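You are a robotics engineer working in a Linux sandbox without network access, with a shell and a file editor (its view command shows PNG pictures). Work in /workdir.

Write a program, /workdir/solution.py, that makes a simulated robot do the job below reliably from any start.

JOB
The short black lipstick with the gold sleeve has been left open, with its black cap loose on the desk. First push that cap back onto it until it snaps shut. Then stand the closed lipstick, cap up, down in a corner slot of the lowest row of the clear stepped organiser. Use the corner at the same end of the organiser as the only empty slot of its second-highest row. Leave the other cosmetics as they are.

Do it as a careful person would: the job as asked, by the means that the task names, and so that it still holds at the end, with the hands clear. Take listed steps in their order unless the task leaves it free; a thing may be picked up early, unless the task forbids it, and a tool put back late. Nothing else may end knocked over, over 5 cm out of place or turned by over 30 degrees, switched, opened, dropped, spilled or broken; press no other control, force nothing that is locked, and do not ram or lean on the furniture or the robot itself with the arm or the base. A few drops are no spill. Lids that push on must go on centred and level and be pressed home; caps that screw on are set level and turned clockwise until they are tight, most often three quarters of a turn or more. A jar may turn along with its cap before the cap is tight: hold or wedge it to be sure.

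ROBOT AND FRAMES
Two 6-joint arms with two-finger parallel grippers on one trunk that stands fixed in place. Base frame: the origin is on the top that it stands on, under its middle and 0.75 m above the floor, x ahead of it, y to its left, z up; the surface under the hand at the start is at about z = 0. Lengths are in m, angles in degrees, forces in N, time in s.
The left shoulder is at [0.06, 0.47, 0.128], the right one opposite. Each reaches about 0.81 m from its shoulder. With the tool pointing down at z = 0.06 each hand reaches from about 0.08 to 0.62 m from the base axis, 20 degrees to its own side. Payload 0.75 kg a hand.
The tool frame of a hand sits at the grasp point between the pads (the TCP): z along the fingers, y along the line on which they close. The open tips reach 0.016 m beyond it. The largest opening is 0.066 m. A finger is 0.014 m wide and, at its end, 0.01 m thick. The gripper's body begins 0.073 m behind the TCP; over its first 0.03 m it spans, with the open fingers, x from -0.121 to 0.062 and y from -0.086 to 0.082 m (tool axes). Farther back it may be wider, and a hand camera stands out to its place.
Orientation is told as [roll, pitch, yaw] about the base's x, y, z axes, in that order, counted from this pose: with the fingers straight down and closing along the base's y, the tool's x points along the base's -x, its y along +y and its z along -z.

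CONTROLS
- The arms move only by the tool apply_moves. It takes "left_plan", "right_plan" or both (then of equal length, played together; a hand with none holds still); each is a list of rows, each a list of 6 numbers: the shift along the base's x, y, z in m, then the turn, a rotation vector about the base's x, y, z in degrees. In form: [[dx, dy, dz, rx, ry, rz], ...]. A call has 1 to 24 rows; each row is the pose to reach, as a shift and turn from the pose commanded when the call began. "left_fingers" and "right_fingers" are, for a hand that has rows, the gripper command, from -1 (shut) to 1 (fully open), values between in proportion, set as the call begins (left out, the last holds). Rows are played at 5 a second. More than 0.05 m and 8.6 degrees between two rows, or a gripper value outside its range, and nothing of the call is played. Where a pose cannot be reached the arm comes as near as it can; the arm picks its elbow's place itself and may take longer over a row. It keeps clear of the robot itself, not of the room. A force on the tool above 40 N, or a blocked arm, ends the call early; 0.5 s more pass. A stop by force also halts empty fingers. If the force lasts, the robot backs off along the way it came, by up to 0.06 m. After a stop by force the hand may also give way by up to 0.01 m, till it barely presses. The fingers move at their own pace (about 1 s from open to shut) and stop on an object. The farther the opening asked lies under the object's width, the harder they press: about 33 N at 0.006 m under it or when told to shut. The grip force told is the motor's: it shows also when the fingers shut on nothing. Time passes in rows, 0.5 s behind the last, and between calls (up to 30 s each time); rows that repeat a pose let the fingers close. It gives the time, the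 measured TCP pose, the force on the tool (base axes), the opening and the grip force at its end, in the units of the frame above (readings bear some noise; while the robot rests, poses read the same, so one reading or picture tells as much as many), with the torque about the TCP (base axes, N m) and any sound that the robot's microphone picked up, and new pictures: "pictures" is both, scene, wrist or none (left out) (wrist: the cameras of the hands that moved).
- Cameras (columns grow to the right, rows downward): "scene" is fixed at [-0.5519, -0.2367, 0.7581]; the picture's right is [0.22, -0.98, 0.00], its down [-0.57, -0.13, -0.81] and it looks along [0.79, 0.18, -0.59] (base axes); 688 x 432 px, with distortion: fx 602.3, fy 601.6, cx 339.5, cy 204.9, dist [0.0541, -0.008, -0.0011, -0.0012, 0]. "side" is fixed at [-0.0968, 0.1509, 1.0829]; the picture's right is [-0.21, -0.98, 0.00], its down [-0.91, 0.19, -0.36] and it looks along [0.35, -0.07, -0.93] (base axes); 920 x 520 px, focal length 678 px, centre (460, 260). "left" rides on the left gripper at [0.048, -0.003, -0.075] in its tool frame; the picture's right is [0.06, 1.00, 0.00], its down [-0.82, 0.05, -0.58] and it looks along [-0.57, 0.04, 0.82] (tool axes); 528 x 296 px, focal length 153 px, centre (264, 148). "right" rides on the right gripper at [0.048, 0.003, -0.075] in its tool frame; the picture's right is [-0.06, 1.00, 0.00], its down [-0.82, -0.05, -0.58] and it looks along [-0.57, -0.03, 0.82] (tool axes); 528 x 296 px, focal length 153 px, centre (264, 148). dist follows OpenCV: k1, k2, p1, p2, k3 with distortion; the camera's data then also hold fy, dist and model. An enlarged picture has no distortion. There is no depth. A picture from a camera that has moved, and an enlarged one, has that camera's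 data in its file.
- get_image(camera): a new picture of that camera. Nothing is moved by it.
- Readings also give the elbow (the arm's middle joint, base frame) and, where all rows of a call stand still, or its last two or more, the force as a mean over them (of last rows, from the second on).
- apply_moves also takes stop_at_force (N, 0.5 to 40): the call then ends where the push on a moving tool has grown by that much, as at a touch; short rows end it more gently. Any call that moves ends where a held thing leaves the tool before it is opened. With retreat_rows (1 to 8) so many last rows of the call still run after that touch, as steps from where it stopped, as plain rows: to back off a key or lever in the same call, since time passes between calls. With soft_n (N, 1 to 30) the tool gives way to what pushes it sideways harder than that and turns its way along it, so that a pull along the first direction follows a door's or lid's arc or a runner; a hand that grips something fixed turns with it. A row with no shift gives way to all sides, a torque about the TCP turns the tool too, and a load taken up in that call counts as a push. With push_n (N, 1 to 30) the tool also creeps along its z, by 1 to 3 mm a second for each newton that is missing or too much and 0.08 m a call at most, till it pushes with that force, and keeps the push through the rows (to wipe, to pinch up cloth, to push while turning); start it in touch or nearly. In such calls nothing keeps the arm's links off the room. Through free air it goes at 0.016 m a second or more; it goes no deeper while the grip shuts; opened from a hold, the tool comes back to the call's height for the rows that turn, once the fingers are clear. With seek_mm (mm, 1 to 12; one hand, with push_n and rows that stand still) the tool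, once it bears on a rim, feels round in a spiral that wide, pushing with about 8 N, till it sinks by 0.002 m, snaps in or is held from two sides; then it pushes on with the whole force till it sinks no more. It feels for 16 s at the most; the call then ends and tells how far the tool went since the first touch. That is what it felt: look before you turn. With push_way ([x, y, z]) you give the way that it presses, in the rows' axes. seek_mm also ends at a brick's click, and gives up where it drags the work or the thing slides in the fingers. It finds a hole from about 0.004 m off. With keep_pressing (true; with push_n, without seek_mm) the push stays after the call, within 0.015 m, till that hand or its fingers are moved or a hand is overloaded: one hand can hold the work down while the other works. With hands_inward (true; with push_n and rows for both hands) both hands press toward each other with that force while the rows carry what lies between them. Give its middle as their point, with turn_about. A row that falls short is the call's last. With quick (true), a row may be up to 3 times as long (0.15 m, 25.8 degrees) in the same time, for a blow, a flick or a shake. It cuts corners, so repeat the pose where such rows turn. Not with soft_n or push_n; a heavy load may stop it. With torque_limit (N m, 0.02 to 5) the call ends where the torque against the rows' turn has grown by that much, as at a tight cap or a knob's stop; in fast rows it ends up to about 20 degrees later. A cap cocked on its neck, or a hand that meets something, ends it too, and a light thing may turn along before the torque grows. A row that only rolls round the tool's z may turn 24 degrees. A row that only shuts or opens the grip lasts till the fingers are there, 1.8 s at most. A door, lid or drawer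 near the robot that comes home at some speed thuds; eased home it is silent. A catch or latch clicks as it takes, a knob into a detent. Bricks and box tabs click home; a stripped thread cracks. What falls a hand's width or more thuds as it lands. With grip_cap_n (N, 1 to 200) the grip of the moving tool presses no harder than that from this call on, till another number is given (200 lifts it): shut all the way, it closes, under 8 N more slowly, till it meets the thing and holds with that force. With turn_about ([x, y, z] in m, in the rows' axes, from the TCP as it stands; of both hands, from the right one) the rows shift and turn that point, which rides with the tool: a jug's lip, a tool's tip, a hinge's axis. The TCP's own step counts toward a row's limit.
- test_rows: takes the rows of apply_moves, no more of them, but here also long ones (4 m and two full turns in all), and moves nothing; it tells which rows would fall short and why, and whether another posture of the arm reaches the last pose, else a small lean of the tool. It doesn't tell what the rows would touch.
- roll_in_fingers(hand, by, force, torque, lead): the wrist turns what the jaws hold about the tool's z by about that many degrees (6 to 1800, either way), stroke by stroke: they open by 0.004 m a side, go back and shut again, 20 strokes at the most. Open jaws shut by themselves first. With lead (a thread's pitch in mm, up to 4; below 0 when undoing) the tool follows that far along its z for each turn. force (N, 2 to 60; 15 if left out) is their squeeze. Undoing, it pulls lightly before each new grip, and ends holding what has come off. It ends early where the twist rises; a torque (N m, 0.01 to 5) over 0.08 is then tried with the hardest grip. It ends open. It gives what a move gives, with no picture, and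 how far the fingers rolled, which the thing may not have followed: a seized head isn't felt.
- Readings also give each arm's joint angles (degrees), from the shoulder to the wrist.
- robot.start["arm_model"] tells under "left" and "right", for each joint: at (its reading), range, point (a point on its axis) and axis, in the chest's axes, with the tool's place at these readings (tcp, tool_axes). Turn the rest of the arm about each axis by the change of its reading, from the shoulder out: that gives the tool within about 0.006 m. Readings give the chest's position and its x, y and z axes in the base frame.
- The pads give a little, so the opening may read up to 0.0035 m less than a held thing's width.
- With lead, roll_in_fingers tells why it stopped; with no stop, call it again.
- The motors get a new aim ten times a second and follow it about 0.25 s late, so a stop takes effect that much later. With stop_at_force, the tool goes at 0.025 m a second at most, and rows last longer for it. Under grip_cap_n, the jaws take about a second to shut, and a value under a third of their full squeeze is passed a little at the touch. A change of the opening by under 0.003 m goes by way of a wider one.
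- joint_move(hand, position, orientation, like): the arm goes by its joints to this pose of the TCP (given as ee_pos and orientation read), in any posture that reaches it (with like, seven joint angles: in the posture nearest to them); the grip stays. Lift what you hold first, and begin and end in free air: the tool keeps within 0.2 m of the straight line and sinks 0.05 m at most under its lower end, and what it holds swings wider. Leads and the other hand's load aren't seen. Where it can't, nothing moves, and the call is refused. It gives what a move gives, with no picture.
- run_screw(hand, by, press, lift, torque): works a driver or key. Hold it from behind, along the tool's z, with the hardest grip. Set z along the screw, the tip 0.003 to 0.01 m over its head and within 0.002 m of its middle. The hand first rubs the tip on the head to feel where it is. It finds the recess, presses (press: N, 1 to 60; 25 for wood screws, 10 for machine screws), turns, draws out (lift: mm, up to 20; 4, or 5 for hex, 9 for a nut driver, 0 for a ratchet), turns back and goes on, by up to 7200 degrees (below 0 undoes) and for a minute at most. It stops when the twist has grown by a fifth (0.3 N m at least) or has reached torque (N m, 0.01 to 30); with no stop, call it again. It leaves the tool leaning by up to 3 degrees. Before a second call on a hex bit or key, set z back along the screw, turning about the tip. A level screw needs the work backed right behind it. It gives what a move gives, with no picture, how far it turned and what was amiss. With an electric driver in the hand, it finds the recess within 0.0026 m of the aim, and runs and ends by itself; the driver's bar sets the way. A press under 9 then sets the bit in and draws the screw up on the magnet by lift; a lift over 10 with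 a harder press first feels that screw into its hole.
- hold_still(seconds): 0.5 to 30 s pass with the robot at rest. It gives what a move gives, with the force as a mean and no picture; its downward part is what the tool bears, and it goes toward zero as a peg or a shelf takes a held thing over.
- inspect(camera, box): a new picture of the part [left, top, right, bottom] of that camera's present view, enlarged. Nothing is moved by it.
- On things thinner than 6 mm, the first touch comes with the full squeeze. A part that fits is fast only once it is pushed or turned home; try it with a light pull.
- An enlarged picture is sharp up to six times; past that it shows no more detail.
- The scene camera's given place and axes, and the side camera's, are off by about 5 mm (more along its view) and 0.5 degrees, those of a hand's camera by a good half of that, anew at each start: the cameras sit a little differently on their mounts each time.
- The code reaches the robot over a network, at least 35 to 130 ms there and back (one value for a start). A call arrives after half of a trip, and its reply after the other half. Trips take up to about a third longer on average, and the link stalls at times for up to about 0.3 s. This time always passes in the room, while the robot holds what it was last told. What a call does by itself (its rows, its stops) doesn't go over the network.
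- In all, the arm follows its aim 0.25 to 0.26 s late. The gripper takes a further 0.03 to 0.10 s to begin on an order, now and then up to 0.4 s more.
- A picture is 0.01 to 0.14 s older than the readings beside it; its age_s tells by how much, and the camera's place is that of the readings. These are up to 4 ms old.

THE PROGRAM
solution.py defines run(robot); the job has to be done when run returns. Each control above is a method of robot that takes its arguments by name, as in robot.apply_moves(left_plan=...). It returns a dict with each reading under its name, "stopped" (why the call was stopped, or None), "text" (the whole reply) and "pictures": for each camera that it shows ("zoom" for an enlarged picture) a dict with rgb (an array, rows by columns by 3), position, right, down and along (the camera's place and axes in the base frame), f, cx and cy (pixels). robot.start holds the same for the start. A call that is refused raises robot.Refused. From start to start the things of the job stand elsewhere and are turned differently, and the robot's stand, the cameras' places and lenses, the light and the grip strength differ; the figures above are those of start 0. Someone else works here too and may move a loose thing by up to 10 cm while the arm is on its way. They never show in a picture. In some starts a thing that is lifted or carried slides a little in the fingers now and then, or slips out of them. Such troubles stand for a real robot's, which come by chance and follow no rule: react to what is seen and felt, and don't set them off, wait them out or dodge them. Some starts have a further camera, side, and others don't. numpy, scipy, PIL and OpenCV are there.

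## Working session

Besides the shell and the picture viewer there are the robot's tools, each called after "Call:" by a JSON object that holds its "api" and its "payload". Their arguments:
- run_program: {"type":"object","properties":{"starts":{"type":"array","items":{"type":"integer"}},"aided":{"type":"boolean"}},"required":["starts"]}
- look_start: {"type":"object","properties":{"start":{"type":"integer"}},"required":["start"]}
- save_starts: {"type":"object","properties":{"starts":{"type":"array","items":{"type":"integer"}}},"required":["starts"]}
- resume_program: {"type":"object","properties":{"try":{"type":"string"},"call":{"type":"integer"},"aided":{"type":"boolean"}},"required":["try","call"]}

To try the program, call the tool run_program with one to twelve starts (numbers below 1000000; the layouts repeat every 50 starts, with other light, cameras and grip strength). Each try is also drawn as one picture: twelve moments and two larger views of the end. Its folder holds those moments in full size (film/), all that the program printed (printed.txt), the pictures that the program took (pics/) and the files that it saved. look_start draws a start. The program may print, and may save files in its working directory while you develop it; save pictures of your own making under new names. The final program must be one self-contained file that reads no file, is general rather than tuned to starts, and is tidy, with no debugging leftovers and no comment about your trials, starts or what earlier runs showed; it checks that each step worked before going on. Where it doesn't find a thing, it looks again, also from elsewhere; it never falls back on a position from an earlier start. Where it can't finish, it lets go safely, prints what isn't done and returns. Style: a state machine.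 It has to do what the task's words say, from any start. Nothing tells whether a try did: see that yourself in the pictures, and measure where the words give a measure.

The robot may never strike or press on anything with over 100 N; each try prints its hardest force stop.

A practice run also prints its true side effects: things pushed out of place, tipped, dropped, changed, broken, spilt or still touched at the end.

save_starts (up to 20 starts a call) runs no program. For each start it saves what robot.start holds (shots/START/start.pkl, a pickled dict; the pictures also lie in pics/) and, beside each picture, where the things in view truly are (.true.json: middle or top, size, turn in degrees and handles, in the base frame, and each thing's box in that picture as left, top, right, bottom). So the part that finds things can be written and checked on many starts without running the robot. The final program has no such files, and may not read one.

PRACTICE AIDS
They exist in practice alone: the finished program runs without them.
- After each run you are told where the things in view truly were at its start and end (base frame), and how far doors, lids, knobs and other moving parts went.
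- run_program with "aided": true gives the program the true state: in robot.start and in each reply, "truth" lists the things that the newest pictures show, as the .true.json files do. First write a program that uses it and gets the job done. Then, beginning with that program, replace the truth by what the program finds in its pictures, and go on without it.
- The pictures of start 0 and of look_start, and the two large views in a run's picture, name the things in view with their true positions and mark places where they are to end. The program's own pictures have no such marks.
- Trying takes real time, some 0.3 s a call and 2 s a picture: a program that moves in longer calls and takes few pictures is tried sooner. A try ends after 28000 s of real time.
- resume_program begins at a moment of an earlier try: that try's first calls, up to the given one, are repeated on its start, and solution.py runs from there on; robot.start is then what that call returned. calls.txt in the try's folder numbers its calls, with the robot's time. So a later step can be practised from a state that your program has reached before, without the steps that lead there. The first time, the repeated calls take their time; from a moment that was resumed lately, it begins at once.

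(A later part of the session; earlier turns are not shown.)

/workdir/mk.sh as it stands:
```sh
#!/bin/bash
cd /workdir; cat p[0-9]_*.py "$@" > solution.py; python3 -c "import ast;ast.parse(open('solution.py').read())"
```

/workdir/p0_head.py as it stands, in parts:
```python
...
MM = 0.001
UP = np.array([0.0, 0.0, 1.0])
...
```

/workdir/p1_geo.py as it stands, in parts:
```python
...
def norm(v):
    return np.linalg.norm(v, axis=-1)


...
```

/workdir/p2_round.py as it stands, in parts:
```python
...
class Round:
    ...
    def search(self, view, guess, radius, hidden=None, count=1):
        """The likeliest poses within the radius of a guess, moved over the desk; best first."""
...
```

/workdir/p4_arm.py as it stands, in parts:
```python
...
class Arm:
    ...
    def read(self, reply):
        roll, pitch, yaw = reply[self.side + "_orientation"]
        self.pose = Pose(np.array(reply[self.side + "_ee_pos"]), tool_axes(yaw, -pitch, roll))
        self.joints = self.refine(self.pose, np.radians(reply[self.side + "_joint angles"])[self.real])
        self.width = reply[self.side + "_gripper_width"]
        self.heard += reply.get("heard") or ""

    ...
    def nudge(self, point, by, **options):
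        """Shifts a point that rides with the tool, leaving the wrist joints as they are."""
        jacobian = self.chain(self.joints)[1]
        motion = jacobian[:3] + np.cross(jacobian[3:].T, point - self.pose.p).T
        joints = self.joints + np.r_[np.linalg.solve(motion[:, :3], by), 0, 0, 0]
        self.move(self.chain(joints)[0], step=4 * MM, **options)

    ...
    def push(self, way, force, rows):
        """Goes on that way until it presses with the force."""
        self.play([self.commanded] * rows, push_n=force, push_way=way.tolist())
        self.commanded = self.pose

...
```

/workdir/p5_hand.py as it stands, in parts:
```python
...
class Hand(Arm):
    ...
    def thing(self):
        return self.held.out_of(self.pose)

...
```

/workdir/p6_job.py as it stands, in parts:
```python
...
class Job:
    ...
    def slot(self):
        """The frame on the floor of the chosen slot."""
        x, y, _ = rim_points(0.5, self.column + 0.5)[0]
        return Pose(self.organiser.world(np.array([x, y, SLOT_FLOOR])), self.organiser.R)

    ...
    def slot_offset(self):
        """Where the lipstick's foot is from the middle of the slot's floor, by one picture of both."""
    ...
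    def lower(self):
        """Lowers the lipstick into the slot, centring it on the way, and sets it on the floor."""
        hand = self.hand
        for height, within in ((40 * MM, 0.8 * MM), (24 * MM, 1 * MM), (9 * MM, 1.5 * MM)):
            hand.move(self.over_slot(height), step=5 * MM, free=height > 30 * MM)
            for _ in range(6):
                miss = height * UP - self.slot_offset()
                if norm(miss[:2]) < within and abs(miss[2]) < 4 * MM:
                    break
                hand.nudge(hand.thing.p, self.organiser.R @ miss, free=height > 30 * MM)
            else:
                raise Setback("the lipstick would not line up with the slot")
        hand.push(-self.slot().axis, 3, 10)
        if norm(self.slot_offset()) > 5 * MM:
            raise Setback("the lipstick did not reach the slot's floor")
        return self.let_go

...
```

Call:
{"api": "run_program", "payload": {"starts": [0], "aided": true}}

```text
start 0: the program ran to its end; ended at 107 s after 79 calls; force stops 0; side effects: none; picture: runs/018_start0/film.png
truly, at the start (base frame, m): black lipstick middle [0.154, -0.091, 0.014], turned 95.0 degrees; front row sixth slot top [0.35, -0.18, 0.003], turned -89.0 degrees; sweet tub lid middle [0.451, -0.58, 0.109], turned -128.0 degrees; black sunglasses middle [0.548, -0.431, 0.094], turned -98.0 degrees; canister lid middle [0.494, 0.618, 0.108], turned -30.0 degrees; plastic sticker wallet middle [0.353, 0.474, 0.014], turned -72.0 degrees; powder compact lid middle [0.4, -0.516, 0.025], turned to 0.1 degrees (shut 0.0, open 100.0); powder compact catch middle [0.378, -0.497, 0.01], slid to -0.0 (shut 0.0, open 0.002); small wire sunglasses middle [0.528, -0.381, 0.065], turned -90.0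 degrees; purple exercise book middle [0.33, 0.442, 0.01], turned -85.0 degrees; colourful sticker magazine middle [0.351, 0.415, 0.006], turned -87.0 degrees; lamp head middle [0.55, 0.62, 0.153], turned to -0.1 degrees (shut -15.0, open 50.0); green mouse mat middle [0.412, -0.414, 0.001], turned -93.0 degrees; pink piglet powder compact middle [0.4, -0.516, 0.008], turned -132.0 degrees; white charger cord middle [0.498, 0.566, 0.039]; lower puzzle magazine middle [0.343, 0.419, 0.002], turned -87.0 degrees
truly, at the end (base frame, m): black lipstick middle [0.353, -0.179, 0.017], turned 82.0 degrees; front row sixth slot top [0.352, -0.18, 0.003], turned -89.0 degrees; canister lid middle [0.494, 0.618, 0.108], turned -30.0 degrees; plastic sticker wallet middle [0.353, 0.474, 0.014], turned -72.0 degrees; purple exercise book middle [0.33, 0.442, 0.01], turned -85.0 degrees; colourful sticker magazine middle [0.351, 0.415, 0.006], turned -87.0 degrees; lamp head middle [0.55, 0.62, 0.153], turned to -0.1 degrees (shut -15.0, open 50.0); white charger cord middle [0.498, 0.566, 0.039]; lower puzzle magazine middle [0.343, 0.419, 0.002], turned -87.0 degrees; white charger plug middle [0.573, 0.494, 0.087], turned -131.0 degrees; yellow lamb figure middle [0.526, 0.424, 0.026], turned -55.0 degrees; mint pen cap middle [0.566, 0.321, 0.13], turned -59.0 degrees; red and white canister middle [0.494, 0.618, 0.056], turned -30.0 degrees; clear green box lid middle [0.592, 0.434, 0.073], turned to -0.0 degrees (shut 0.0, open 115.0); clear jar lid middle [0.584, 0.497, 0.055], turned -90.0 degrees; short black pen cap middle [0.581, 0.325, 0.123], turned -58.0 degrees
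truly, parts that move: powder compact lid turns from 0 (shut) to 100 (open) degrees: 0.1 at the start, 0.1 to 0.1 on the way, 0.1 at the end; powder compact catch slides from 0 (shut) to 2 (open) mm: -0 at the start, -0 to -0 on the way, -0 at the end; lamp head turns from -15 (shut) to 50 (open) degrees: -0.1 at the start, -0.1 to -0.1 on the way, -0.1 at the end; black lipstick sleeve turns from 0 (shut) to 300 (open) degrees: -0 at the start, -0 to 0.2 on the way, 0.2 at the end; black lipstick bullet slides from 0 (shut) to 14 (open) mm: -0 at the start, -0 to -0 on the way, 0 at the end; clear green box lid turns from 0 (shut) to 115 (open) degrees: -0 at the start, -0 to -0 on the way, -0 at the end
bring_cap: the open lipstick is not where it was
Done: the lipstick is capped and stands in the corner slot.
```

```bash
cd /workdir; cat runs/018_start0/notes.txt | cut -c1-220
```

```text
#1 t=1 make_way -> choose_slot 
    empty 0 1.00 0.06 0.29 0.25 0.24 0.37
#4 t=10 choose_slot -> take_stock col 0 slot P[ 354.6 -191.1    4.2] ax[0.9 1.7] org=1.00
#6 t=10 find -> open lipstick P[ 159.6 -102.8    0. ] ax[0. 0.] open=0.97
#7 t=10 capping_yaw -> -15.2 
#7 t=10 take_stock -> take_cap 
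#9 t=10 find -> cap P[134.5 -62.5   0. ] ax[0. 0.] cap=0.99
#13 t=20 spot -> P[138.1 -55.9   1.6] ax[-1.2  1.5] cap=0.92
#15 t=22 spot -> P[137.  -54.7   2.7] ax[-1.7  1.7] cap=0.89
#17 t=24 spot -> P[136.6 -53.9   2.4] ax[-2.   1.8] cap=0.94
#18 t=26 grip -> None held P[ 9.  -0.  32.1] ax[-14.5  -0. ] w=18.8 cap=0.94
#21 t=32 measure_load -> None held P[ 9.5 -1.1 31.4] ax[-13.5  -0.5] w=18.8 cap=1.00
#21 t=32 take_cap -> bring_cap 
#23 t=34 measure_load -> None held P[ 9.5 -1.1 31.4] ax[-13.7  -0.2] w=18.8 cap=1.00
#24 t=34 SETBACK in spot : the open lipstick is not where it was | cap=1.00
#28 t=39 measure_load -> None held P[ 9.4 -1.1 32.4] ax[-15.2  -0.4] w=18.8 cap=0.91
#28 t=39 recover -> take_stock 
#30 t=39 find -> open lipstick P[ 128.2 -170.3    0. ] ax[0. 0.] open=1.00
#31 t=39 capping_yaw -> -12.8 
#31 t=39 take_stock -> bring_cap 
#33 t=44 measure_load -> None held P[ 9.5 -1.1 31.5] ax[-13.9  -0.1] w=18.8 cap=1.00
#34 t=44 spot -> P[ 133.2 -161.6    5. ] ax[-2.   0.7] open=0.97
#36 t=46 spot -> P[ 132.6 -161.     5.2] ax[-2.1  0.8] open=0.95
#36 t=46 bring_cap -> hook 
#38 t=48 cap_offset -> [3.6 0.5 4.9] lip P[ 132.2 -160.8    5.2] ax[-2.1  0.8] capTilt [19.6 -0.1] cap=1.00 open=0.96
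#40 t=50 cap_offset -> [4.2 0.2 0.7] lip P[ 131.9 -160.7    5.4] ax[-2.2  0.8] capTilt [19.7 -0.6] cap=1.00 open=0.96
#42 t=52 cap_offset -> [0.6 0.2 0.3] lip P[ 132.  -160.8    5.4] ax[1.3 0.3] capTilt [22.9 -0.9] cap=1.00 open=0.95
#42 t=52 hook -> slide_on 
#44 t=54 cap_offset -> [ 0.6  0.1 -1.1] lip P[ 132.  -160.8    5.2] ax[1.4 1. ] capTilt [22.7  0.8] cap=1.00 open=0.95
#46 t=56 cap_offset -> [ 0.2  0.1 -1.2] lip P[ 131.9 -161.8    4.2] ax[0.1 2.3] capTilt [14.6  2.2] cap=1.00 open=0.93
#48 t=59 cap_offset -> [-0. -0. -4.] lip P[ 132.  -162.5    3.3] ax[-0.7  1.7] capTilt [7.2 1.4] cap=1.00 open=0.90
#51 t=61 measure_load -> None held P[ 9.9 -1.1 33. ] ax[-13.9  -0.1] w=18.7 cap=0.91
#51 t=61 cap_offset -> [ -0.    0.1 -12.2] lip P[ 132.  -162.5    2.5] ax[-1.8  0.9] capTilt [0.5 0. ] open=0.86
#52 t=65 slide_on -> press 
#53 t=67 HEARD snap
#53 t=67 push -> None [ 133.6 -157.5   64.8] F[-0.38, 0.56, 13.98]
#56 t=71 measure_load -> None held P[17.4 -1.4 60.3] ax[-14.9   0.2] w=18.8 clos=0.99
#56 t=71 press -> carry 
#58 t=76 measure_load -> None held P[17.4 -1.4 60.4] ax[-15.1   0.2] w=18.8 clos=0.85
#59 t=76 carry -> lower col 0 slot P[ 354.3 -188.1    0.8] ax[2.5 0.9] org=0.93
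#62 t=80 measure_load -> None held P[17.4 -1.4 61. ] ax[-15.7   0.2] w=18.8 clos=0.97
#62 t=80 slot_offset -> [ 0.4 -2.  38. ] slot P[ 353.5 -186.9    1.3] ax[3.4 1.2] tilt [-0.2 -0.4] org=0.87
#65 t=82 measure_load -> None held P[17.4 -1.4 60.6] ax[-15.3   0.2] w=18.8 clos=0.94
#65 t=82 slot_offset -> [ 0.4  0.1 40.5] slot P[ 353.6 -187.1    1.2] ax[3.4 1.2] tilt [-0.7 -0.5] org=0.87
#67 t=85 slot_offset -> [-0.4 -1.7 21.7] slot P[ 353.7 -186.6    2.1] ax[3.8 1.5] tilt [-0.5 -0.1] clos=0.94 org=0.84
#69 t=87 slot_offset -> [ 0.1  0.1 23.1] slot P[ 353.8 -186.8    2.1] ax[3.8 1.5] tilt [-0.7 -0.1] clos=0.88 org=0.85
#71 t=89 slot_offset -> [ 0.2 -1.   9. ] slot P[ 354.1 -185.8    1.9] ax[3.8 1.4] tilt [-0.1  0.1] clos=0.94 org=0.79
#72 t=92 push -> None [ 360.3 -182.8   67.3] F[0.13, 0.21, 3.9]
#73 t=92 slot_offset -> [1.  1.4 1.9] slot P[ 355.3 -185.9    2.7] ax[4.  1.7] tilt [-0.8 -0.7] clos=0.73 org=0.81
#73 t=92 lower -> let_go 
#79 t=107 let_go -> None 
```

View /workdir/runs/018_start0/film.png

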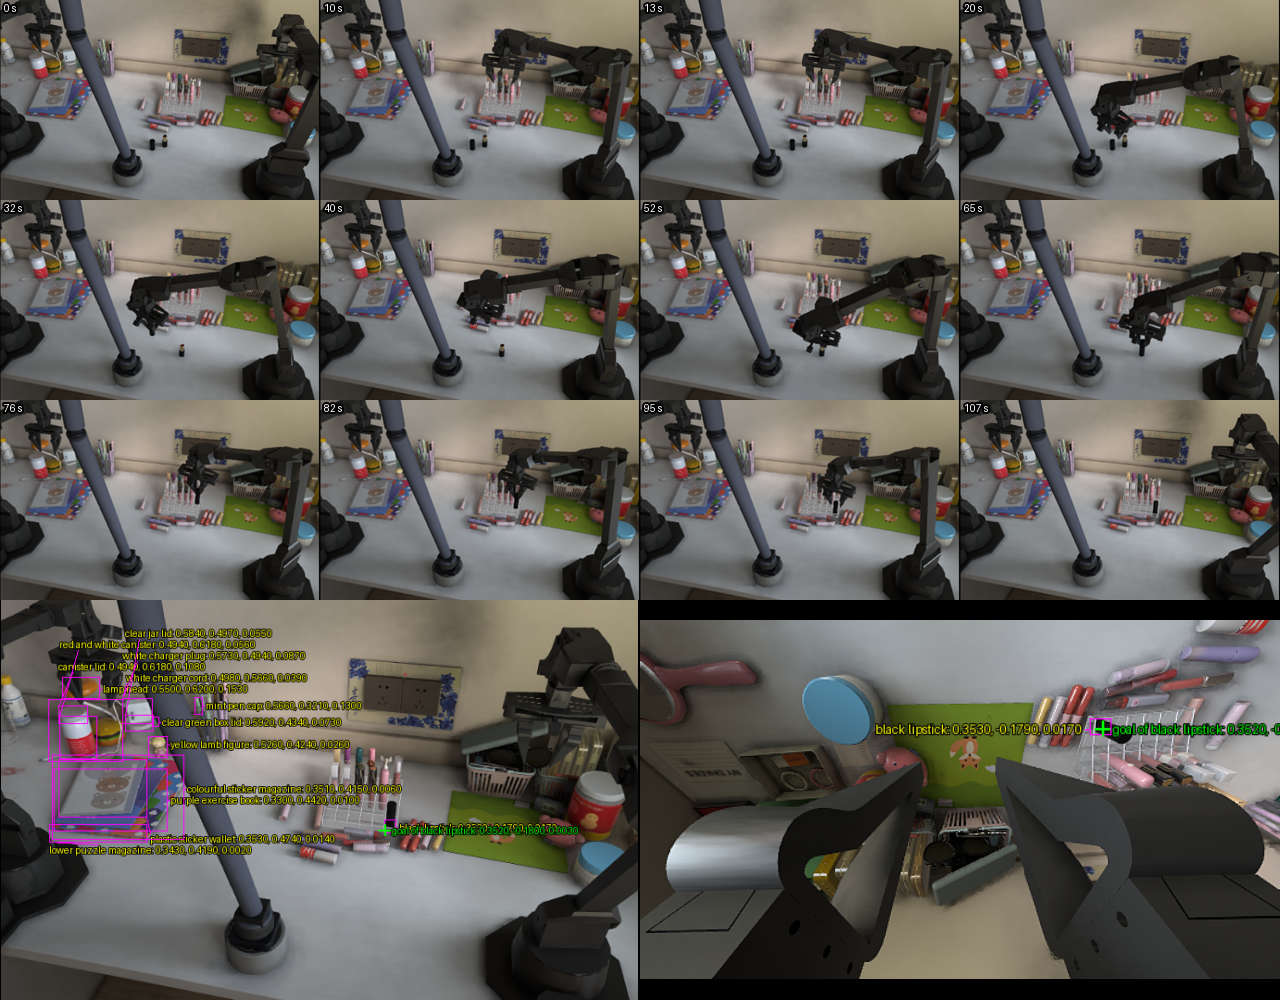

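View /workdir/runs/018_start0/fits1.png

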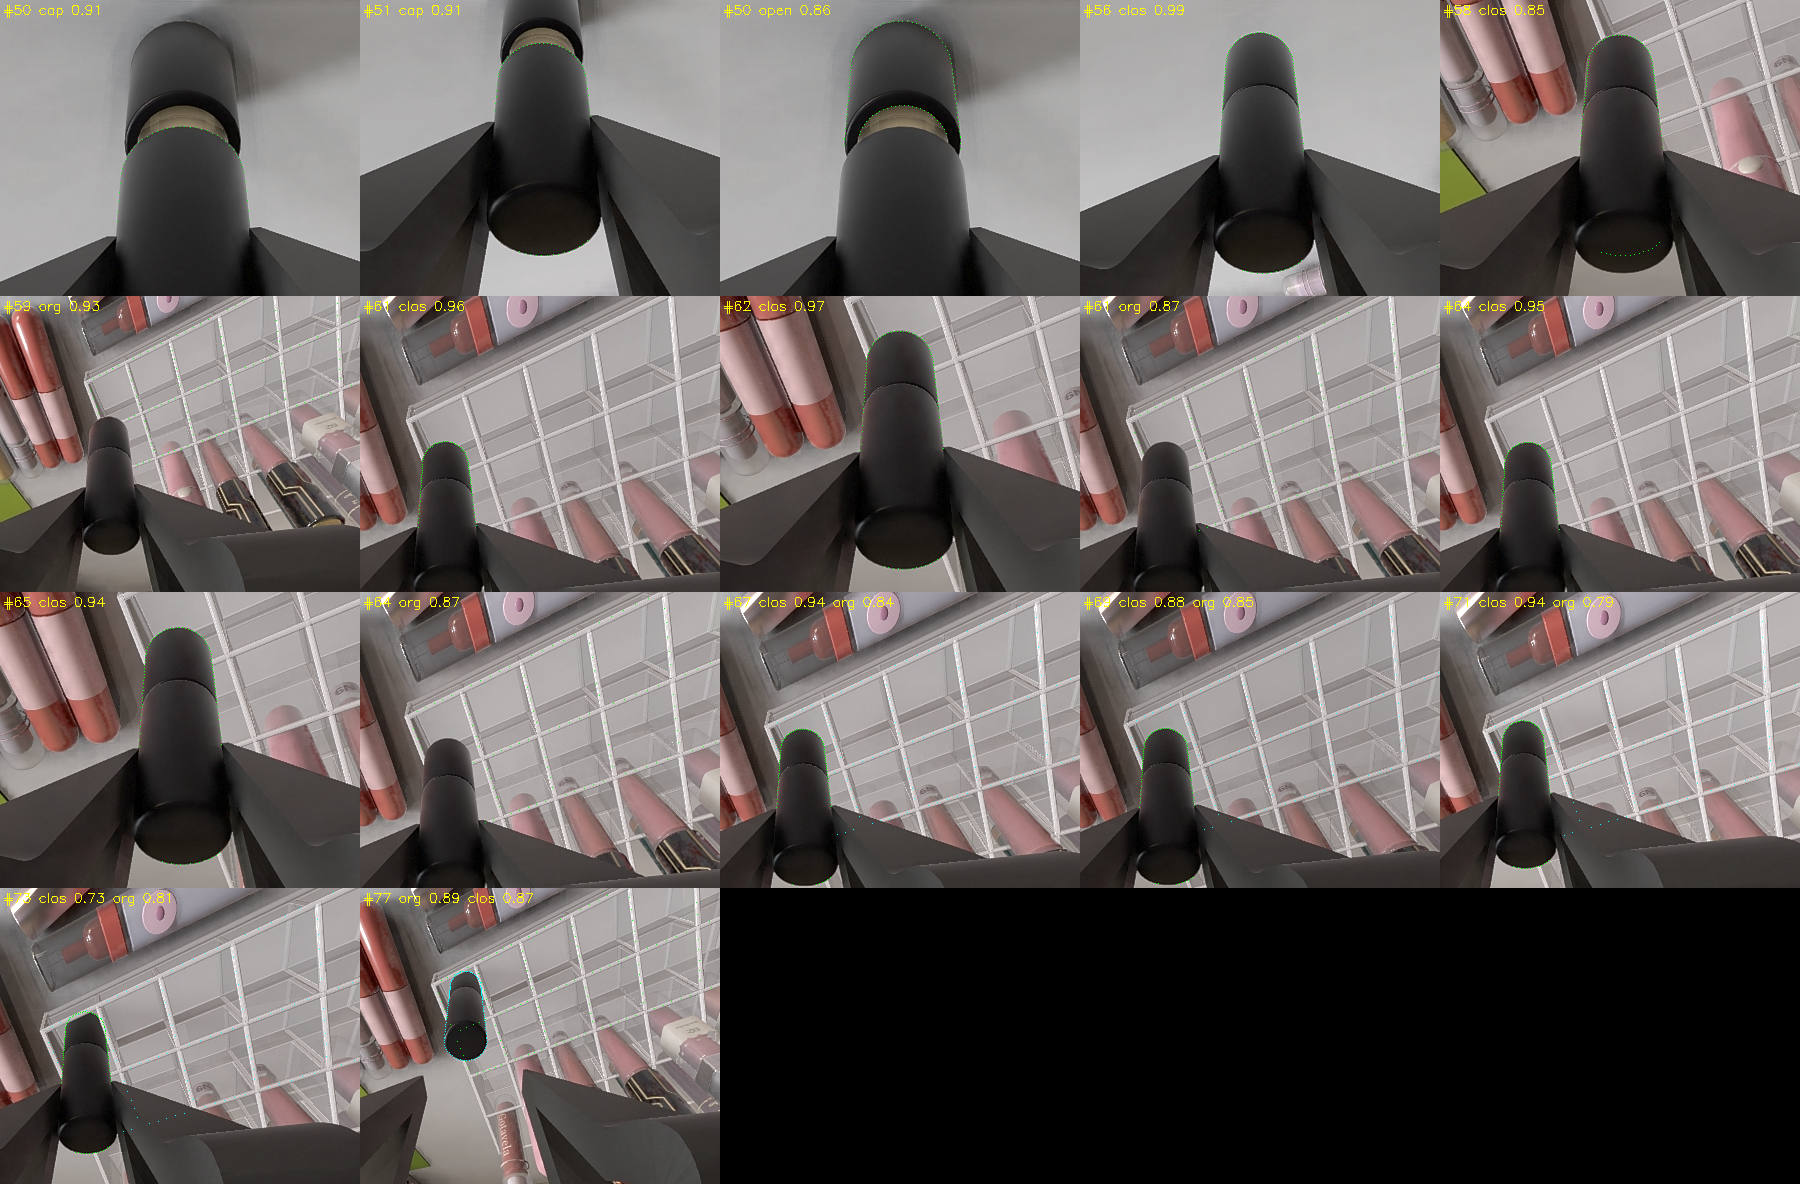

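```bash
cd /workdir; python3 - <<'E'
s=open('p6_job.py').read()
s=s.replace('''        hand.push(-self.slot().axis, 3, 10)
        if norm(self.slot_offset()) > 5 * MM:
''','''        hand.nudge(hand.thing.p, self.organiser.R @ (miss - (height + 0.5 * MM) * UP), free=False)
        if norm(self.slot_offset()) > 5 * MM:
''')
open('p6_job.py','w').write(s)
E
./mk.sh dev.py
cat > sm.py <<'E'
import sys,glob,re
for d in sorted(glob.glob(f'runs/{sys.argv[1]}_start*')):
    L=open(d+'/notes.txt').read().split('\n')
    print('==',d,L[-2][:60])
    pat=sys.argv[2] if len(sys.argv)>2 else 'SETBACK|STOPPED|REFUSED|HEARD|Error|empty|capping_yaw|set_down'
    for l in L:
        if re.search(pat,l): print('  ',l[:190])
    print('   test_rows fails:',sum('test_rows' in l for l in L),' cap looks:',sum('cap_offset' in l for l in L),' slot looks:',sum('slot_offset' in l for l in L), '| last:',([l for l in L if 'slot_offset' in l] or [''])[-1][:60])
E
```

```text
(no output)
```

Call:
{"api": "run_program", "payload": {"starts": [23,24,38,35,16,3], "aided": true}}

```text
start 23: the program ran to its end; ended at 167 s after 566 calls; force stops 0; side effects: none; picture: runs/019_start23/film.png
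truly, at the start (base frame, m): black lipstick middle [0.062, -0.328, 0.014], turned -97.0 degrees; front row sixth slot top [0.3, -0.23, 0.003], turned -89.0 degrees; beige square lip gloss wand middle [0.377, -0.1, 0.103], turned -90.0 degrees; square dusty pink lip gloss wand middle [0.351, -0.101, 0.079], turned -90.0 degrees; plum lip gloss wand middle [0.377, -0.122, 0.103], turned -90.0 degrees; square mauve-pink lip gloss wand middle [0.351, -0.126, 0.078], turned -90.0 degrees; dark teal lip gloss wand middle [0.377, -0.147, 0.103], turned -90.0 degrees; beige square lip gloss middle [0.377, -0.1, 0.074], turned -90.0 degrees; square dusty pink lip gloss middle [0.351, -0.101, 0.054], turned -90.0 degrees; black-capped rosewood lip gloss wand middle [0.351, -0.155, 0.078], turned -90.0 degrees; blush pink lip gloss middle [0.313, 0.0, 0.009], turned -86.0 degrees; plum lip gloss middle [0.377, -0.122, 0.075], turned -90.0 degrees; blush pink lip gloss wand middle [0.332, 0.002, 0.009], turned -86.0 degrees; square mauve-pink lip gloss middle [0.351, -0.126, 0.054], turned -90.0 degrees; slim nude lip gloss middle [0.314, -0.074, 0.007], turned -83.0 degrees; coral lip gloss wand middle [0.249, -0.094, 0.007], turned 4.0 degrees
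truly, at the end (base frame, m): black lipstick middle [0.062, -0.328, 0.014], turned -97.0 degrees; front row sixth slot top [0.3, -0.23, 0.003], turned -89.0 degrees; brick-red lip gloss wand middle [0.378, -0.23, 0.095], turned -90.0 degrees; plastic sticker wallet middle [0.303, 0.425, 0.014], turned -72.0 degrees; small wire sunglasses middle [0.478, -0.431, 0.065], turned -90.0 degrees; yellow lip gloss wand middle [0.299, -0.332, 0.011], turned -102.0 degrees; black sunglasses middle [0.498, -0.481, 0.094], turned -98.0 degrees; purple exercise book middle [0.28, 0.392, 0.01], turned -85.0 degrees; canister lid middle [0.444, 0.568, 0.108], turned -30.0 degrees; yellow lip gloss middle [0.278, -0.328, 0.011], turned -102.0 degrees; green mouse mat middle [0.362, -0.463, 0.001], turned -93.0 degrees; colourful sticker magazine middle [0.301, 0.365, 0.006], turned -87.0 degrees; pale pink flowered lip gloss wand middle [0.304, -0.31, 0.009], turned -101.0 degrees; lower puzzle magazine middle [0.293, 0.369, 0.002], turned -87.0 degrees; pale pink flowered lip gloss middle [0.285, -0.306, 0.009], turned -101.0 degrees; sweet tub lid middle [0.401, -0.63, 0.109], turned -128.0 degrees
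truly, parts that move: powder compact lid turns from 0 (shut) to 100 (open) degrees: 0.1 at the start, 0.1 to 0.1 on the way, 0.1 at the end; powder compact catch slides from 0 (shut) to 2 (open) mm: -0 at the start, -0 to -0 on the way, -0 at the end; pale pink basket right handle turns from 0 (shut) to 104 (open) degrees: -0 at the start, -0 to -0 on the way, -0 at the end
take_lipstick: the open lipstick is out of reach
take_lipstick: the open lipstick is out of reach
take_lipstick: the open lipstick is out of reach
take_lipstick: the open lipstick is out of reach
take_lipstick: the open lipstick is out of reach
take_lipstick: the open lipstick is out of reach
take_lipstick: the open lipstick is out of reach
take_lipstick: the open lipstick is out of reach
take_lipstick: the open lipstick is out of reach
take_lipstick: the open lipstick is out of reach
take_lipstick: the open lipstick is out of reach
take_lipstick: the open lipstick is out of reach
take_lipstick: the open lipstick is out of reach
Not done: the lipstick is neither capped nor in its slot.

start 24: the program ran to its end; ended at 208 s after 197 calls; force stops 0; side effects: none; picture: runs/019_start24/film.png
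truly, at the start (base frame, m): black lipstick middle [0.088, -0.313, 0.014], turned 71.0 degrees; front row sixth slot top [0.35, -0.23, 0.003], turned -89.0 degrees; canister lid middle [0.494, 0.568, 0.108], turned -30.0 degrees; lamp head middle [0.55, 0.57, 0.153], turned to -0.1 degrees (shut -15.0, open 50.0); white charger cord middle [0.498, 0.517, 0.039]; plastic sticker wallet middle [0.353, 0.425, 0.014], turned -72.0 degrees; red and white canister middle [0.494, 0.568, 0.056], turned -30.0 degrees; white charger plug middle [0.572, 0.444, 0.087], turned -131.0 degrees; purple exercise book middle [0.33, 0.392, 0.01], turned -85.0 degrees; green mouse mat middle [0.412, -0.463, 0.001], turned -93.0 degrees; powder compact catch middle [0.378, -0.546, 0.01], slid to -0.0 (shut 0.0, open 0.002); colourful sticker magazine middle [0.351, 0.365, 0.006], turned -87.0 degrees; lamp neck middle [0.575, 0.589, 0.101], turned to -0.0 degrees (shut -25.0, open 40.0); powder compact lid middle [0.4, -0.566, 0.025], turned to 0.1 degrees (shut 0.0, open 100.0); yellow lip gloss wand middle [0.349, -0.332, 0.011], turned -102.0 degrees; cream jar lid middle [0.298, -0.623, 0.05], turned -115.0 degrees
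truly, at the end (base frame, m): black lipstick middle [0.351, -0.228, 0.017], turned 108.0 degrees; front row sixth slot top [0.35, -0.23, 0.003], turned -89.0 degrees; canister lid middle [0.494, 0.568, 0.108], turned -30.0 degrees; lamp head middle [0.55, 0.57, 0.153], turned to -0.1 degrees (shut -15.0, open 50.0); white charger cord middle [0.498, 0.517, 0.039]; plastic sticker wallet middle [0.353, 0.425, 0.014], turned -72.0 degrees; red and white canister middle [0.494, 0.568, 0.056], turned -30.0 degrees; white charger plug middle [0.572, 0.444, 0.087], turned -131.0 degrees; purple exercise book middle [0.33, 0.392, 0.01], turned -85.0 degrees; colourful sticker magazine middle [0.351, 0.365, 0.006], turned -87.0 degrees; lamp neck middle [0.575, 0.589, 0.101], turned to -0.0 degrees (shut -25.0, open 40.0); lower puzzle magazine middle [0.343, 0.369, 0.002], turned -87.0 degrees; clear jar lid middle [0.584, 0.447, 0.055], turned -90.0 degrees; yellow lamb figure middle [0.526, 0.374, 0.026], turned -55.0 degrees; clear green box lid middle [0.592, 0.384, 0.073], turned to -0.0 degrees (shut 0.0, open 115.0); yellow lip gloss middle [0.328, -0.328, 0.011], turned -102.0 degrees
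truly, parts that move: lamp head turns from -15 (shut) to 50 (open) degrees: -0.1 at the start, -0.1 to -0.1 on the way, -0.1 at the end; powder compact catch slides from 0 (shut) to 2 (open) mm: -0 at the start, -0 to -0 on the way, -0 at the end; lamp neck turns from -25 (shut) to 40 (open) degrees: -0 at the start, -0 to -0 on the way, -0 at the end; powder compact lid turns from 0 (shut) to 100 (open) degrees: 0.1 at the start, 0.1 to 0.1 on the way, 0.1 at the end; black lipstick sleeve turns from 0 (shut) to 300 (open) degrees: -0 at the start, -0 to 4.2 on the way, 4.1 at the end; black lipstick bullet slides from 0 (shut) to 14 (open) mm: -0 at the start, -0 to -0 on the way, -0 at the end; clear green box lid turns from 0 (shut) to 115 (open) degrees: -0 at the start, -0 to -0 on the way, -0 at the end
lower: the lipstick would not line up with the slot
let_go: the lipstick does not stand in the slot
take_stock: the closed lipstick is not where it was
take_stock: the closed lipstick is not where it was
take_stock: the closed lipstick is not where it was
take_stock: the closed lipstick is not where it was
take_stock: the closed lipstick is not where it was
take_stock: the closed lipstick is not where it was
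take_stock: the closed lipstick is not where it was
take_stock: the closed lipstick is not where it was
take_stock: the closed lipstick is not where it was
take_stock: the closed lipstick is not where it was
take_stock: the closed lipstick is not where it was
Not done: the lipstick is not in its slot.

start 38: the program ran to its end; ended at 125 s after 95 calls; force stops 0; side effects: none; picture: runs/019_start38/film.png
truly, at the start (base frame, m): black lipstick middle [0.016, -0.103, 0.014], turned 116.0 degrees; front row sixth slot top [0.3, -0.18, 0.003], turned -89.0 degrees; beige square lip gloss wand middle [0.377, -0.05, 0.103], turned -90.0 degrees; square dusty pink lip gloss wand middle [0.351, -0.051, 0.079], turned -90.0 degrees; plum lip gloss wand middle [0.377, -0.072, 0.103], turned -90.0 degrees; square mauve-pink lip gloss wand middle [0.351, -0.076, 0.078], turned -90.0 degrees; dark teal lip gloss wand middle [0.377, -0.097, 0.103], turned -90.0 degrees; black-capped rosewood lip gloss wand middle [0.351, -0.105, 0.078], turned -90.0 degrees; beige square lip gloss middle [0.377, -0.05, 0.074], turned -90.0 degrees; pink rosette lip gloss wand middle [0.377, -0.124, 0.102], turned -90.0 degrees; square dusty pink lip gloss middle [0.351, -0.051, 0.054], turned -90.0 degrees; plum lip gloss middle [0.377, -0.072, 0.075], turned -90.0 degrees; black-capped terracotta lip gloss wand middle [0.352, -0.131, 0.078], turned -90.0 degrees; square mauve-pink lip gloss middle [0.351, -0.076, 0.054], turned -90.0 degrees; dark teal lip gloss middle [0.377, -0.097, 0.075], turned -90.0 degrees; black-capped rosewood lip gloss middle [0.351, -0.105, 0.052], turned -90.0 degrees
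truly, at the end (base frame, m): black lipstick middle [0.3, -0.179, 0.017], turned 69.0 degrees; front row sixth slot top [0.3, -0.18, 0.003], turned -89.0 degrees; sweet tub lid middle [0.401, -0.58, 0.109], turned -128.0 degrees; black sunglasses middle [0.498, -0.431, 0.094], turned -98.0 degrees; powder compact lid middle [0.35, -0.516, 0.025], turned to 0.1 degrees (shut 0.0, open 100.0); cream jar lid middle [0.248, -0.573, 0.05], turned -115.0 degrees; powder compact catch middle [0.328, -0.496, 0.01], slid to -0.0 (shut 0.0, open 0.002); plastic sticker wallet middle [0.303, 0.475, 0.014], turned -72.0 degrees; purple exercise book middle [0.28, 0.442, 0.01], turned -85.0 degrees; small wire sunglasses middle [0.478, -0.381, 0.065], turned -90.0 degrees; colourful sticker magazine middle [0.301, 0.415, 0.006], turned -87.0 degrees; green mouse mat middle [0.362, -0.413, 0.001], turned -93.0 degrees; lower puzzle magazine middle [0.293, 0.419, 0.002], turned -87.0 degrees; pink piglet powder compact middle [0.35, -0.516, 0.008], turned -132.0 degrees; mint pen cap middle [0.516, 0.321, 0.13], turned -59.0 degrees; green-capped pen cap middle [0.502, 0.292, 0.123], turned -59.0 degrees
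truly, parts that move: black lipstick sleeve turns from 0 (shut) to 300 (open) degrees: -0 at the start, -0 to 0.7 on the way, 0.7 at the end; black lipstick bullet slides from 0 (shut) to 14 (open) mm: -0 at the start, -0 to -0 on the way, 0 at the end; powder compact lid turns from 0 (shut) to 100 (open) degrees: 0.1 at the start, 0.1 to 0.1 on the way, 0.1 at the end; powder compact catch slides from 0 (shut) to 2 (open) mm: -0 at the start, -0 to -0 on the way, -0 at the end
Done: the lipstick is capped and stands in the corner slot.

start 35: the program ran to its end; ended at 96 s after 68 calls; force stops 0; side effects: none; picture: runs/019_start35/film.png
truly, at the start (base frame, m): black lipstick middle [0.004, -0.143, 0.014], turned 127.0 degrees; front row sixth slot top [0.3, -0.18, 0.003], turned -89.0 degrees; canister lid middle [0.444, 0.618, 0.108], turned -30.0 degrees; white charger plug middle [0.523, 0.494, 0.087], turned -131.0 degrees; lamp head middle [0.5, 0.62, 0.153], turned to -0.1 degrees (shut -15.0, open 50.0); white charger cord middle [0.448, 0.566, 0.039]; clear green box lid middle [0.542, 0.434, 0.073], turned to -0.0 degrees (shut 0.0, open 115.0); yellow lamb figure middle [0.476, 0.424, 0.026], turned -55.0 degrees; clear jar lid middle [0.534, 0.497, 0.055], turned -90.0 degrees; mint pen cap middle [0.516, 0.321, 0.13], turned -59.0 degrees; plastic sticker wallet middle [0.303, 0.474, 0.014], turned -72.0 degrees; short black pen cap middle [0.531, 0.325, 0.123], turned -58.0 degrees; red and white canister middle [0.444, 0.618, 0.056], turned -30.0 degrees; black sunglasses middle [0.498, -0.431, 0.094], turned -98.0 degrees; round hamster figure middle [0.496, 0.354, 0.048], turned -62.0 degrees; green-capped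 pen cap middle [0.502, 0.292, 0.123], turned -59.0 degrees
truly, at the end (base frame, m): black lipstick middle [0.3, -0.179, 0.017], turned 93.0 degrees; front row sixth slot top [0.3, -0.18, 0.003], turned -89.0 degrees; canister lid middle [0.444, 0.618, 0.108], turned -30.0 degrees; white charger plug middle [0.523, 0.494, 0.087], turned -131.0 degrees; lamp head middle [0.5, 0.62, 0.153], turned to -0.1 degrees (shut -15.0, open 50.0); white charger cord middle [0.448, 0.566, 0.039]; clear green box lid middle [0.542, 0.434, 0.073], turned to -0.0 degrees (shut 0.0, open 115.0); yellow lamb figure middle [0.476, 0.424, 0.026], turned -55.0 degrees; clear jar lid middle [0.534, 0.497, 0.055], turned -90.0 degrees; mint pen cap middle [0.516, 0.321, 0.13], turned -59.0 degrees; plastic sticker wallet middle [0.303, 0.474, 0.014], turned -72.0 degrees; short black pen cap middle [0.531, 0.325, 0.123], turned -58.0 degrees; red and white canister middle [0.444, 0.618, 0.056], turned -30.0 degrees; round hamster figure middle [0.496, 0.354, 0.048], turned -62.0 degrees; green-capped pen cap middle [0.502, 0.292, 0.123], turned -59.0 degrees; colourful sticker magazine middle [0.301, 0.415, 0.006], turned -87.0 degrees
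truly, parts that move: lamp head turns from -15 (shut) to 50 (open) degrees: -0.1 at the start, -0.1 to -0.1 on the way, -0.1 at the end; clear green box lid turns from 0 (shut) to 115 (open) degrees: -0 at the start, -0 to -0 on the way, -0 at the end; black lipstick sleeve turns from 0 (shut) to 300 (open) degrees: -0 at the start, -0 to 1.1 on the way, 1 at the end; black lipstick bullet slides from 0 (shut) to 14 (open) mm: -0 at the start, -0 to -0 on the way, 0 at the end
Done: the lipstick is capped and stands in the corner slot.

start 16: the program ran to its end; ended at 103 s after 75 calls; force stops 0; side effects: none; picture: runs/019_start16/film.png
truly, at the start (base frame, m): black lipstick middle [0.12, -0.088, 0.014], turned 71.0 degrees; front row sixth slot top [0.35, -0.18, 0.003], turned -89.0 degrees; canister lid middle [0.494, 0.618, 0.108], turned -30.0 degrees; plastic sticker wallet middle [0.353, 0.474, 0.014], turned -72.0 degrees; lamp head middle [0.55, 0.62, 0.153], turned to -0.1 degrees (shut -15.0, open 50.0); purple exercise book middle [0.33, 0.442, 0.01], turned -85.0 degrees; colourful sticker magazine middle [0.351, 0.415, 0.006], turned -87.0 degrees; white charger plug middle [0.573, 0.494, 0.087], turned -131.0 degrees; white charger cord middle [0.498, 0.566, 0.039]; lower puzzle magazine middle [0.343, 0.419, 0.002], turned -87.0 degrees; mint pen cap middle [0.566, 0.321, 0.13], turned -59.0 degrees; yellow lamb figure middle [0.526, 0.424, 0.026], turned -55.0 degrees; powder compact catch middle [0.378, -0.497, 0.01], slid to -0.0 (shut 0.0, open 0.002); cream jar lid middle [0.298, -0.573, 0.05], turned -115.0 degrees; powder compact lid middle [0.4, -0.516, 0.025], turned to 0.1 degrees (shut 0.0, open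 100.0); sweet tub lid middle [0.451, -0.58, 0.109], turned -128.0 degrees
truly, at the end (base frame, m): black lipstick middle [0.35, -0.179, 0.017], turned 59.0 degrees; front row sixth slot top [0.35, -0.18, 0.003], turned -89.0 degrees; canister lid middle [0.494, 0.618, 0.108], turned -30.0 degrees; plastic sticker wallet middle [0.353, 0.474, 0.014], turned -72.0 degrees; lamp head middle [0.55, 0.62, 0.153], turned to -0.1 degrees (shut -15.0, open 50.0); purple exercise book middle [0.33, 0.442, 0.01], turned -85.0 degrees; colourful sticker magazine middle [0.351, 0.415, 0.006], turned -87.0 degrees; white charger plug middle [0.573, 0.494, 0.087], turned -131.0 degrees; white charger cord middle [0.498, 0.566, 0.039]; lower puzzle magazine middle [0.343, 0.419, 0.002], turned -87.0 degrees; mint pen cap middle [0.566, 0.321, 0.13], turned -59.0 degrees; yellow lamb figure middle [0.526, 0.424, 0.026], turned -55.0 degrees; cream jar lid middle [0.298, -0.573, 0.05], turned -115.0 degrees; red and white canister middle [0.494, 0.618, 0.056], turned -30.0 degrees; clear green box lid middle [0.592, 0.434, 0.073], turned to -0.0 degrees (shut 0.0, open 115.0); clear jar lid middle [0.584, 0.497, 0.055], turned -90.0 degrees
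truly, parts that move: lamp head turns from -15 (shut) to 50 (open) degrees: -0.1 at the start, -0.1 to -0.1 on the way, -0.1 at the end; powder compact catch slides from 0 (shut) to 2 (open) mm: -0 at the start, -0 to -0 on the way, -0 at the end; powder compact lid turns from 0 (shut) to 100 (open) degrees: 0.1 at the start, 0.1 to 0.1 on the way, 0.1 at the end; black lipstick sleeve turns from 0 (shut) to 300 (open) degrees: -0 at the start, -0 to 0.1 on the way, -0 at the end; black lipstick bullet slides from 0 (shut) to 14 (open) mm: -0 at the start, -0 to -0 on the way, -0 at the end; clear green box lid turns from 0 (shut) to 115 (open) degrees: -0 at the start, -0 to -0 on the way, -0 at the end
Done: the lipstick is capped and stands in the corner slot.

start 3: the program ran to its end; ended at 66 s after 59 calls; force stops 0; side effects: lipstick black/cap is still touched; picture: runs/019_start3/film.png
truly, at the start (base frame, m): black lipstick middle [0.078, -0.111, 0.014], turned 53.0 degrees; front row sixth slot top [0.3, -0.18, 0.003], turned -89.0 degrees; square dusty pink lip gloss wand middle [0.351, -0.051, 0.079], turned -90.0 degrees; beige square lip gloss wand middle [0.377, -0.05, 0.103], turned -90.0 degrees; plum lip gloss wand middle [0.377, -0.072, 0.103], turned -90.0 degrees; square mauve-pink lip gloss wand middle [0.351, -0.076, 0.078], turned -90.0 degrees; dark teal lip gloss wand middle [0.377, -0.097, 0.103], turned -90.0 degrees; black-capped rosewood lip gloss wand middle [0.351, -0.105, 0.078], turned -90.0 degrees; beige square lip gloss middle [0.377, -0.05, 0.074], turned -90.0 degrees; square dusty pink lip gloss middle [0.351, -0.051, 0.054], turned -90.0 degrees; pink rosette lip gloss wand middle [0.377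, -0.124, 0.102], turned -90.0 degrees; plum lip gloss middle [0.377, -0.072, 0.075], turned -90.0 degrees; black-capped terracotta lip gloss wand middle [0.352, -0.131, 0.078], turned -90.0 degrees; square mauve-pink lip gloss middle [0.351, -0.076, 0.054], turned -90.0 degrees; dark teal lip gloss middle [0.377, -0.097, 0.075], turned -90.0 degrees; black-capped rosewood lip gloss middle [0.351, -0.105, 0.052], turned -90.0 degrees
truly, at the end (base frame, m): black lipstick middle [0.078, -0.111, 0.014], turned 53.0 degrees; front row sixth slot top [0.3, -0.18, 0.003], turned -89.0 degrees; black lipstick cap middle [0.11, -0.1, 0.091], turned -97.0 degrees; black lipstick sleeve middle [0.078, -0.111, 0.039], turned to -0.0 degrees (shut 0.0, open 300.0); black lipstick bullet middle [0.078, -0.111, 0.038], slid to -0.0 (shut 0.0, open 0.014); red and white lipstick cap middle [0.183, -0.067, 0.01], turned 174.0 degrees; red and white lipstick middle [0.187, -0.031, 0.01], turned 174.0 degrees; lilac lip gloss middle [0.216, -0.055, 0.008], turned -6.0 degrees; frosted pink lip gloss middle [0.229, -0.142, 0.009], turned -171.0 degrees; lilac lip gloss wand middle [0.218, -0.033, 0.009], turned -6.0 degrees; rose lip gloss middle [0.243, -0.125, 0.007], turned -169.0 degrees; coral lip gloss middle [0.251, -0.068, 0.007], turned 4.0 degrees; frosted pink lip gloss wand middle [0.232, -0.159, 0.009], turned -171.0 degrees; coral lip gloss wand middle [0.249, -0.044, 0.007], turned 4.0 degrees; rose lip gloss wand middle [0.248, -0.148, 0.007], turned -169.0 degrees; grey lip gloss wand middle [0.27, -0.128, 0.008], turned 1.0 degrees
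truly, parts that move: powder compact lid turns from 0 (shut) to 100 (open) degrees: 0.1 at the start, 0.1 to 0.1 on the way, 0.1 at the end; powder compact catch slides from 0 (shut) to 2 (open) mm: -0 at the start, -0 to -0 on the way, -0 at the end; black lipstick sleeve turns from 0 (shut) to 300 (open) degrees: -0 at the start, -0 to -0 on the way, -0 at the end; black lipstick bullet slides from 0 (shut) to 14 (open) mm: -0 at the start, -0 to -0 on the way, -0 at the end
hook: the arm fell short of its aim
recover: it found no way there; nothing moved
recover: it found no way there; nothing moved
recover: it found no way there; nothing moved
recover: it found no way there; nothing moved
recover: it found no way there; nothing moved
recover: it found no way there; nothing moved
recover: it found no way there; nothing moved
recover: it found no way there; nothing moved
recover: it found no way there; nothing moved
recover: it found no way there; nothing moved
recover: it found no way there; nothing moved
recover: it found no way there; nothing moved
Not done: the lipstick is neither capped nor in its slot.
give_up: there is no room on the desk
```

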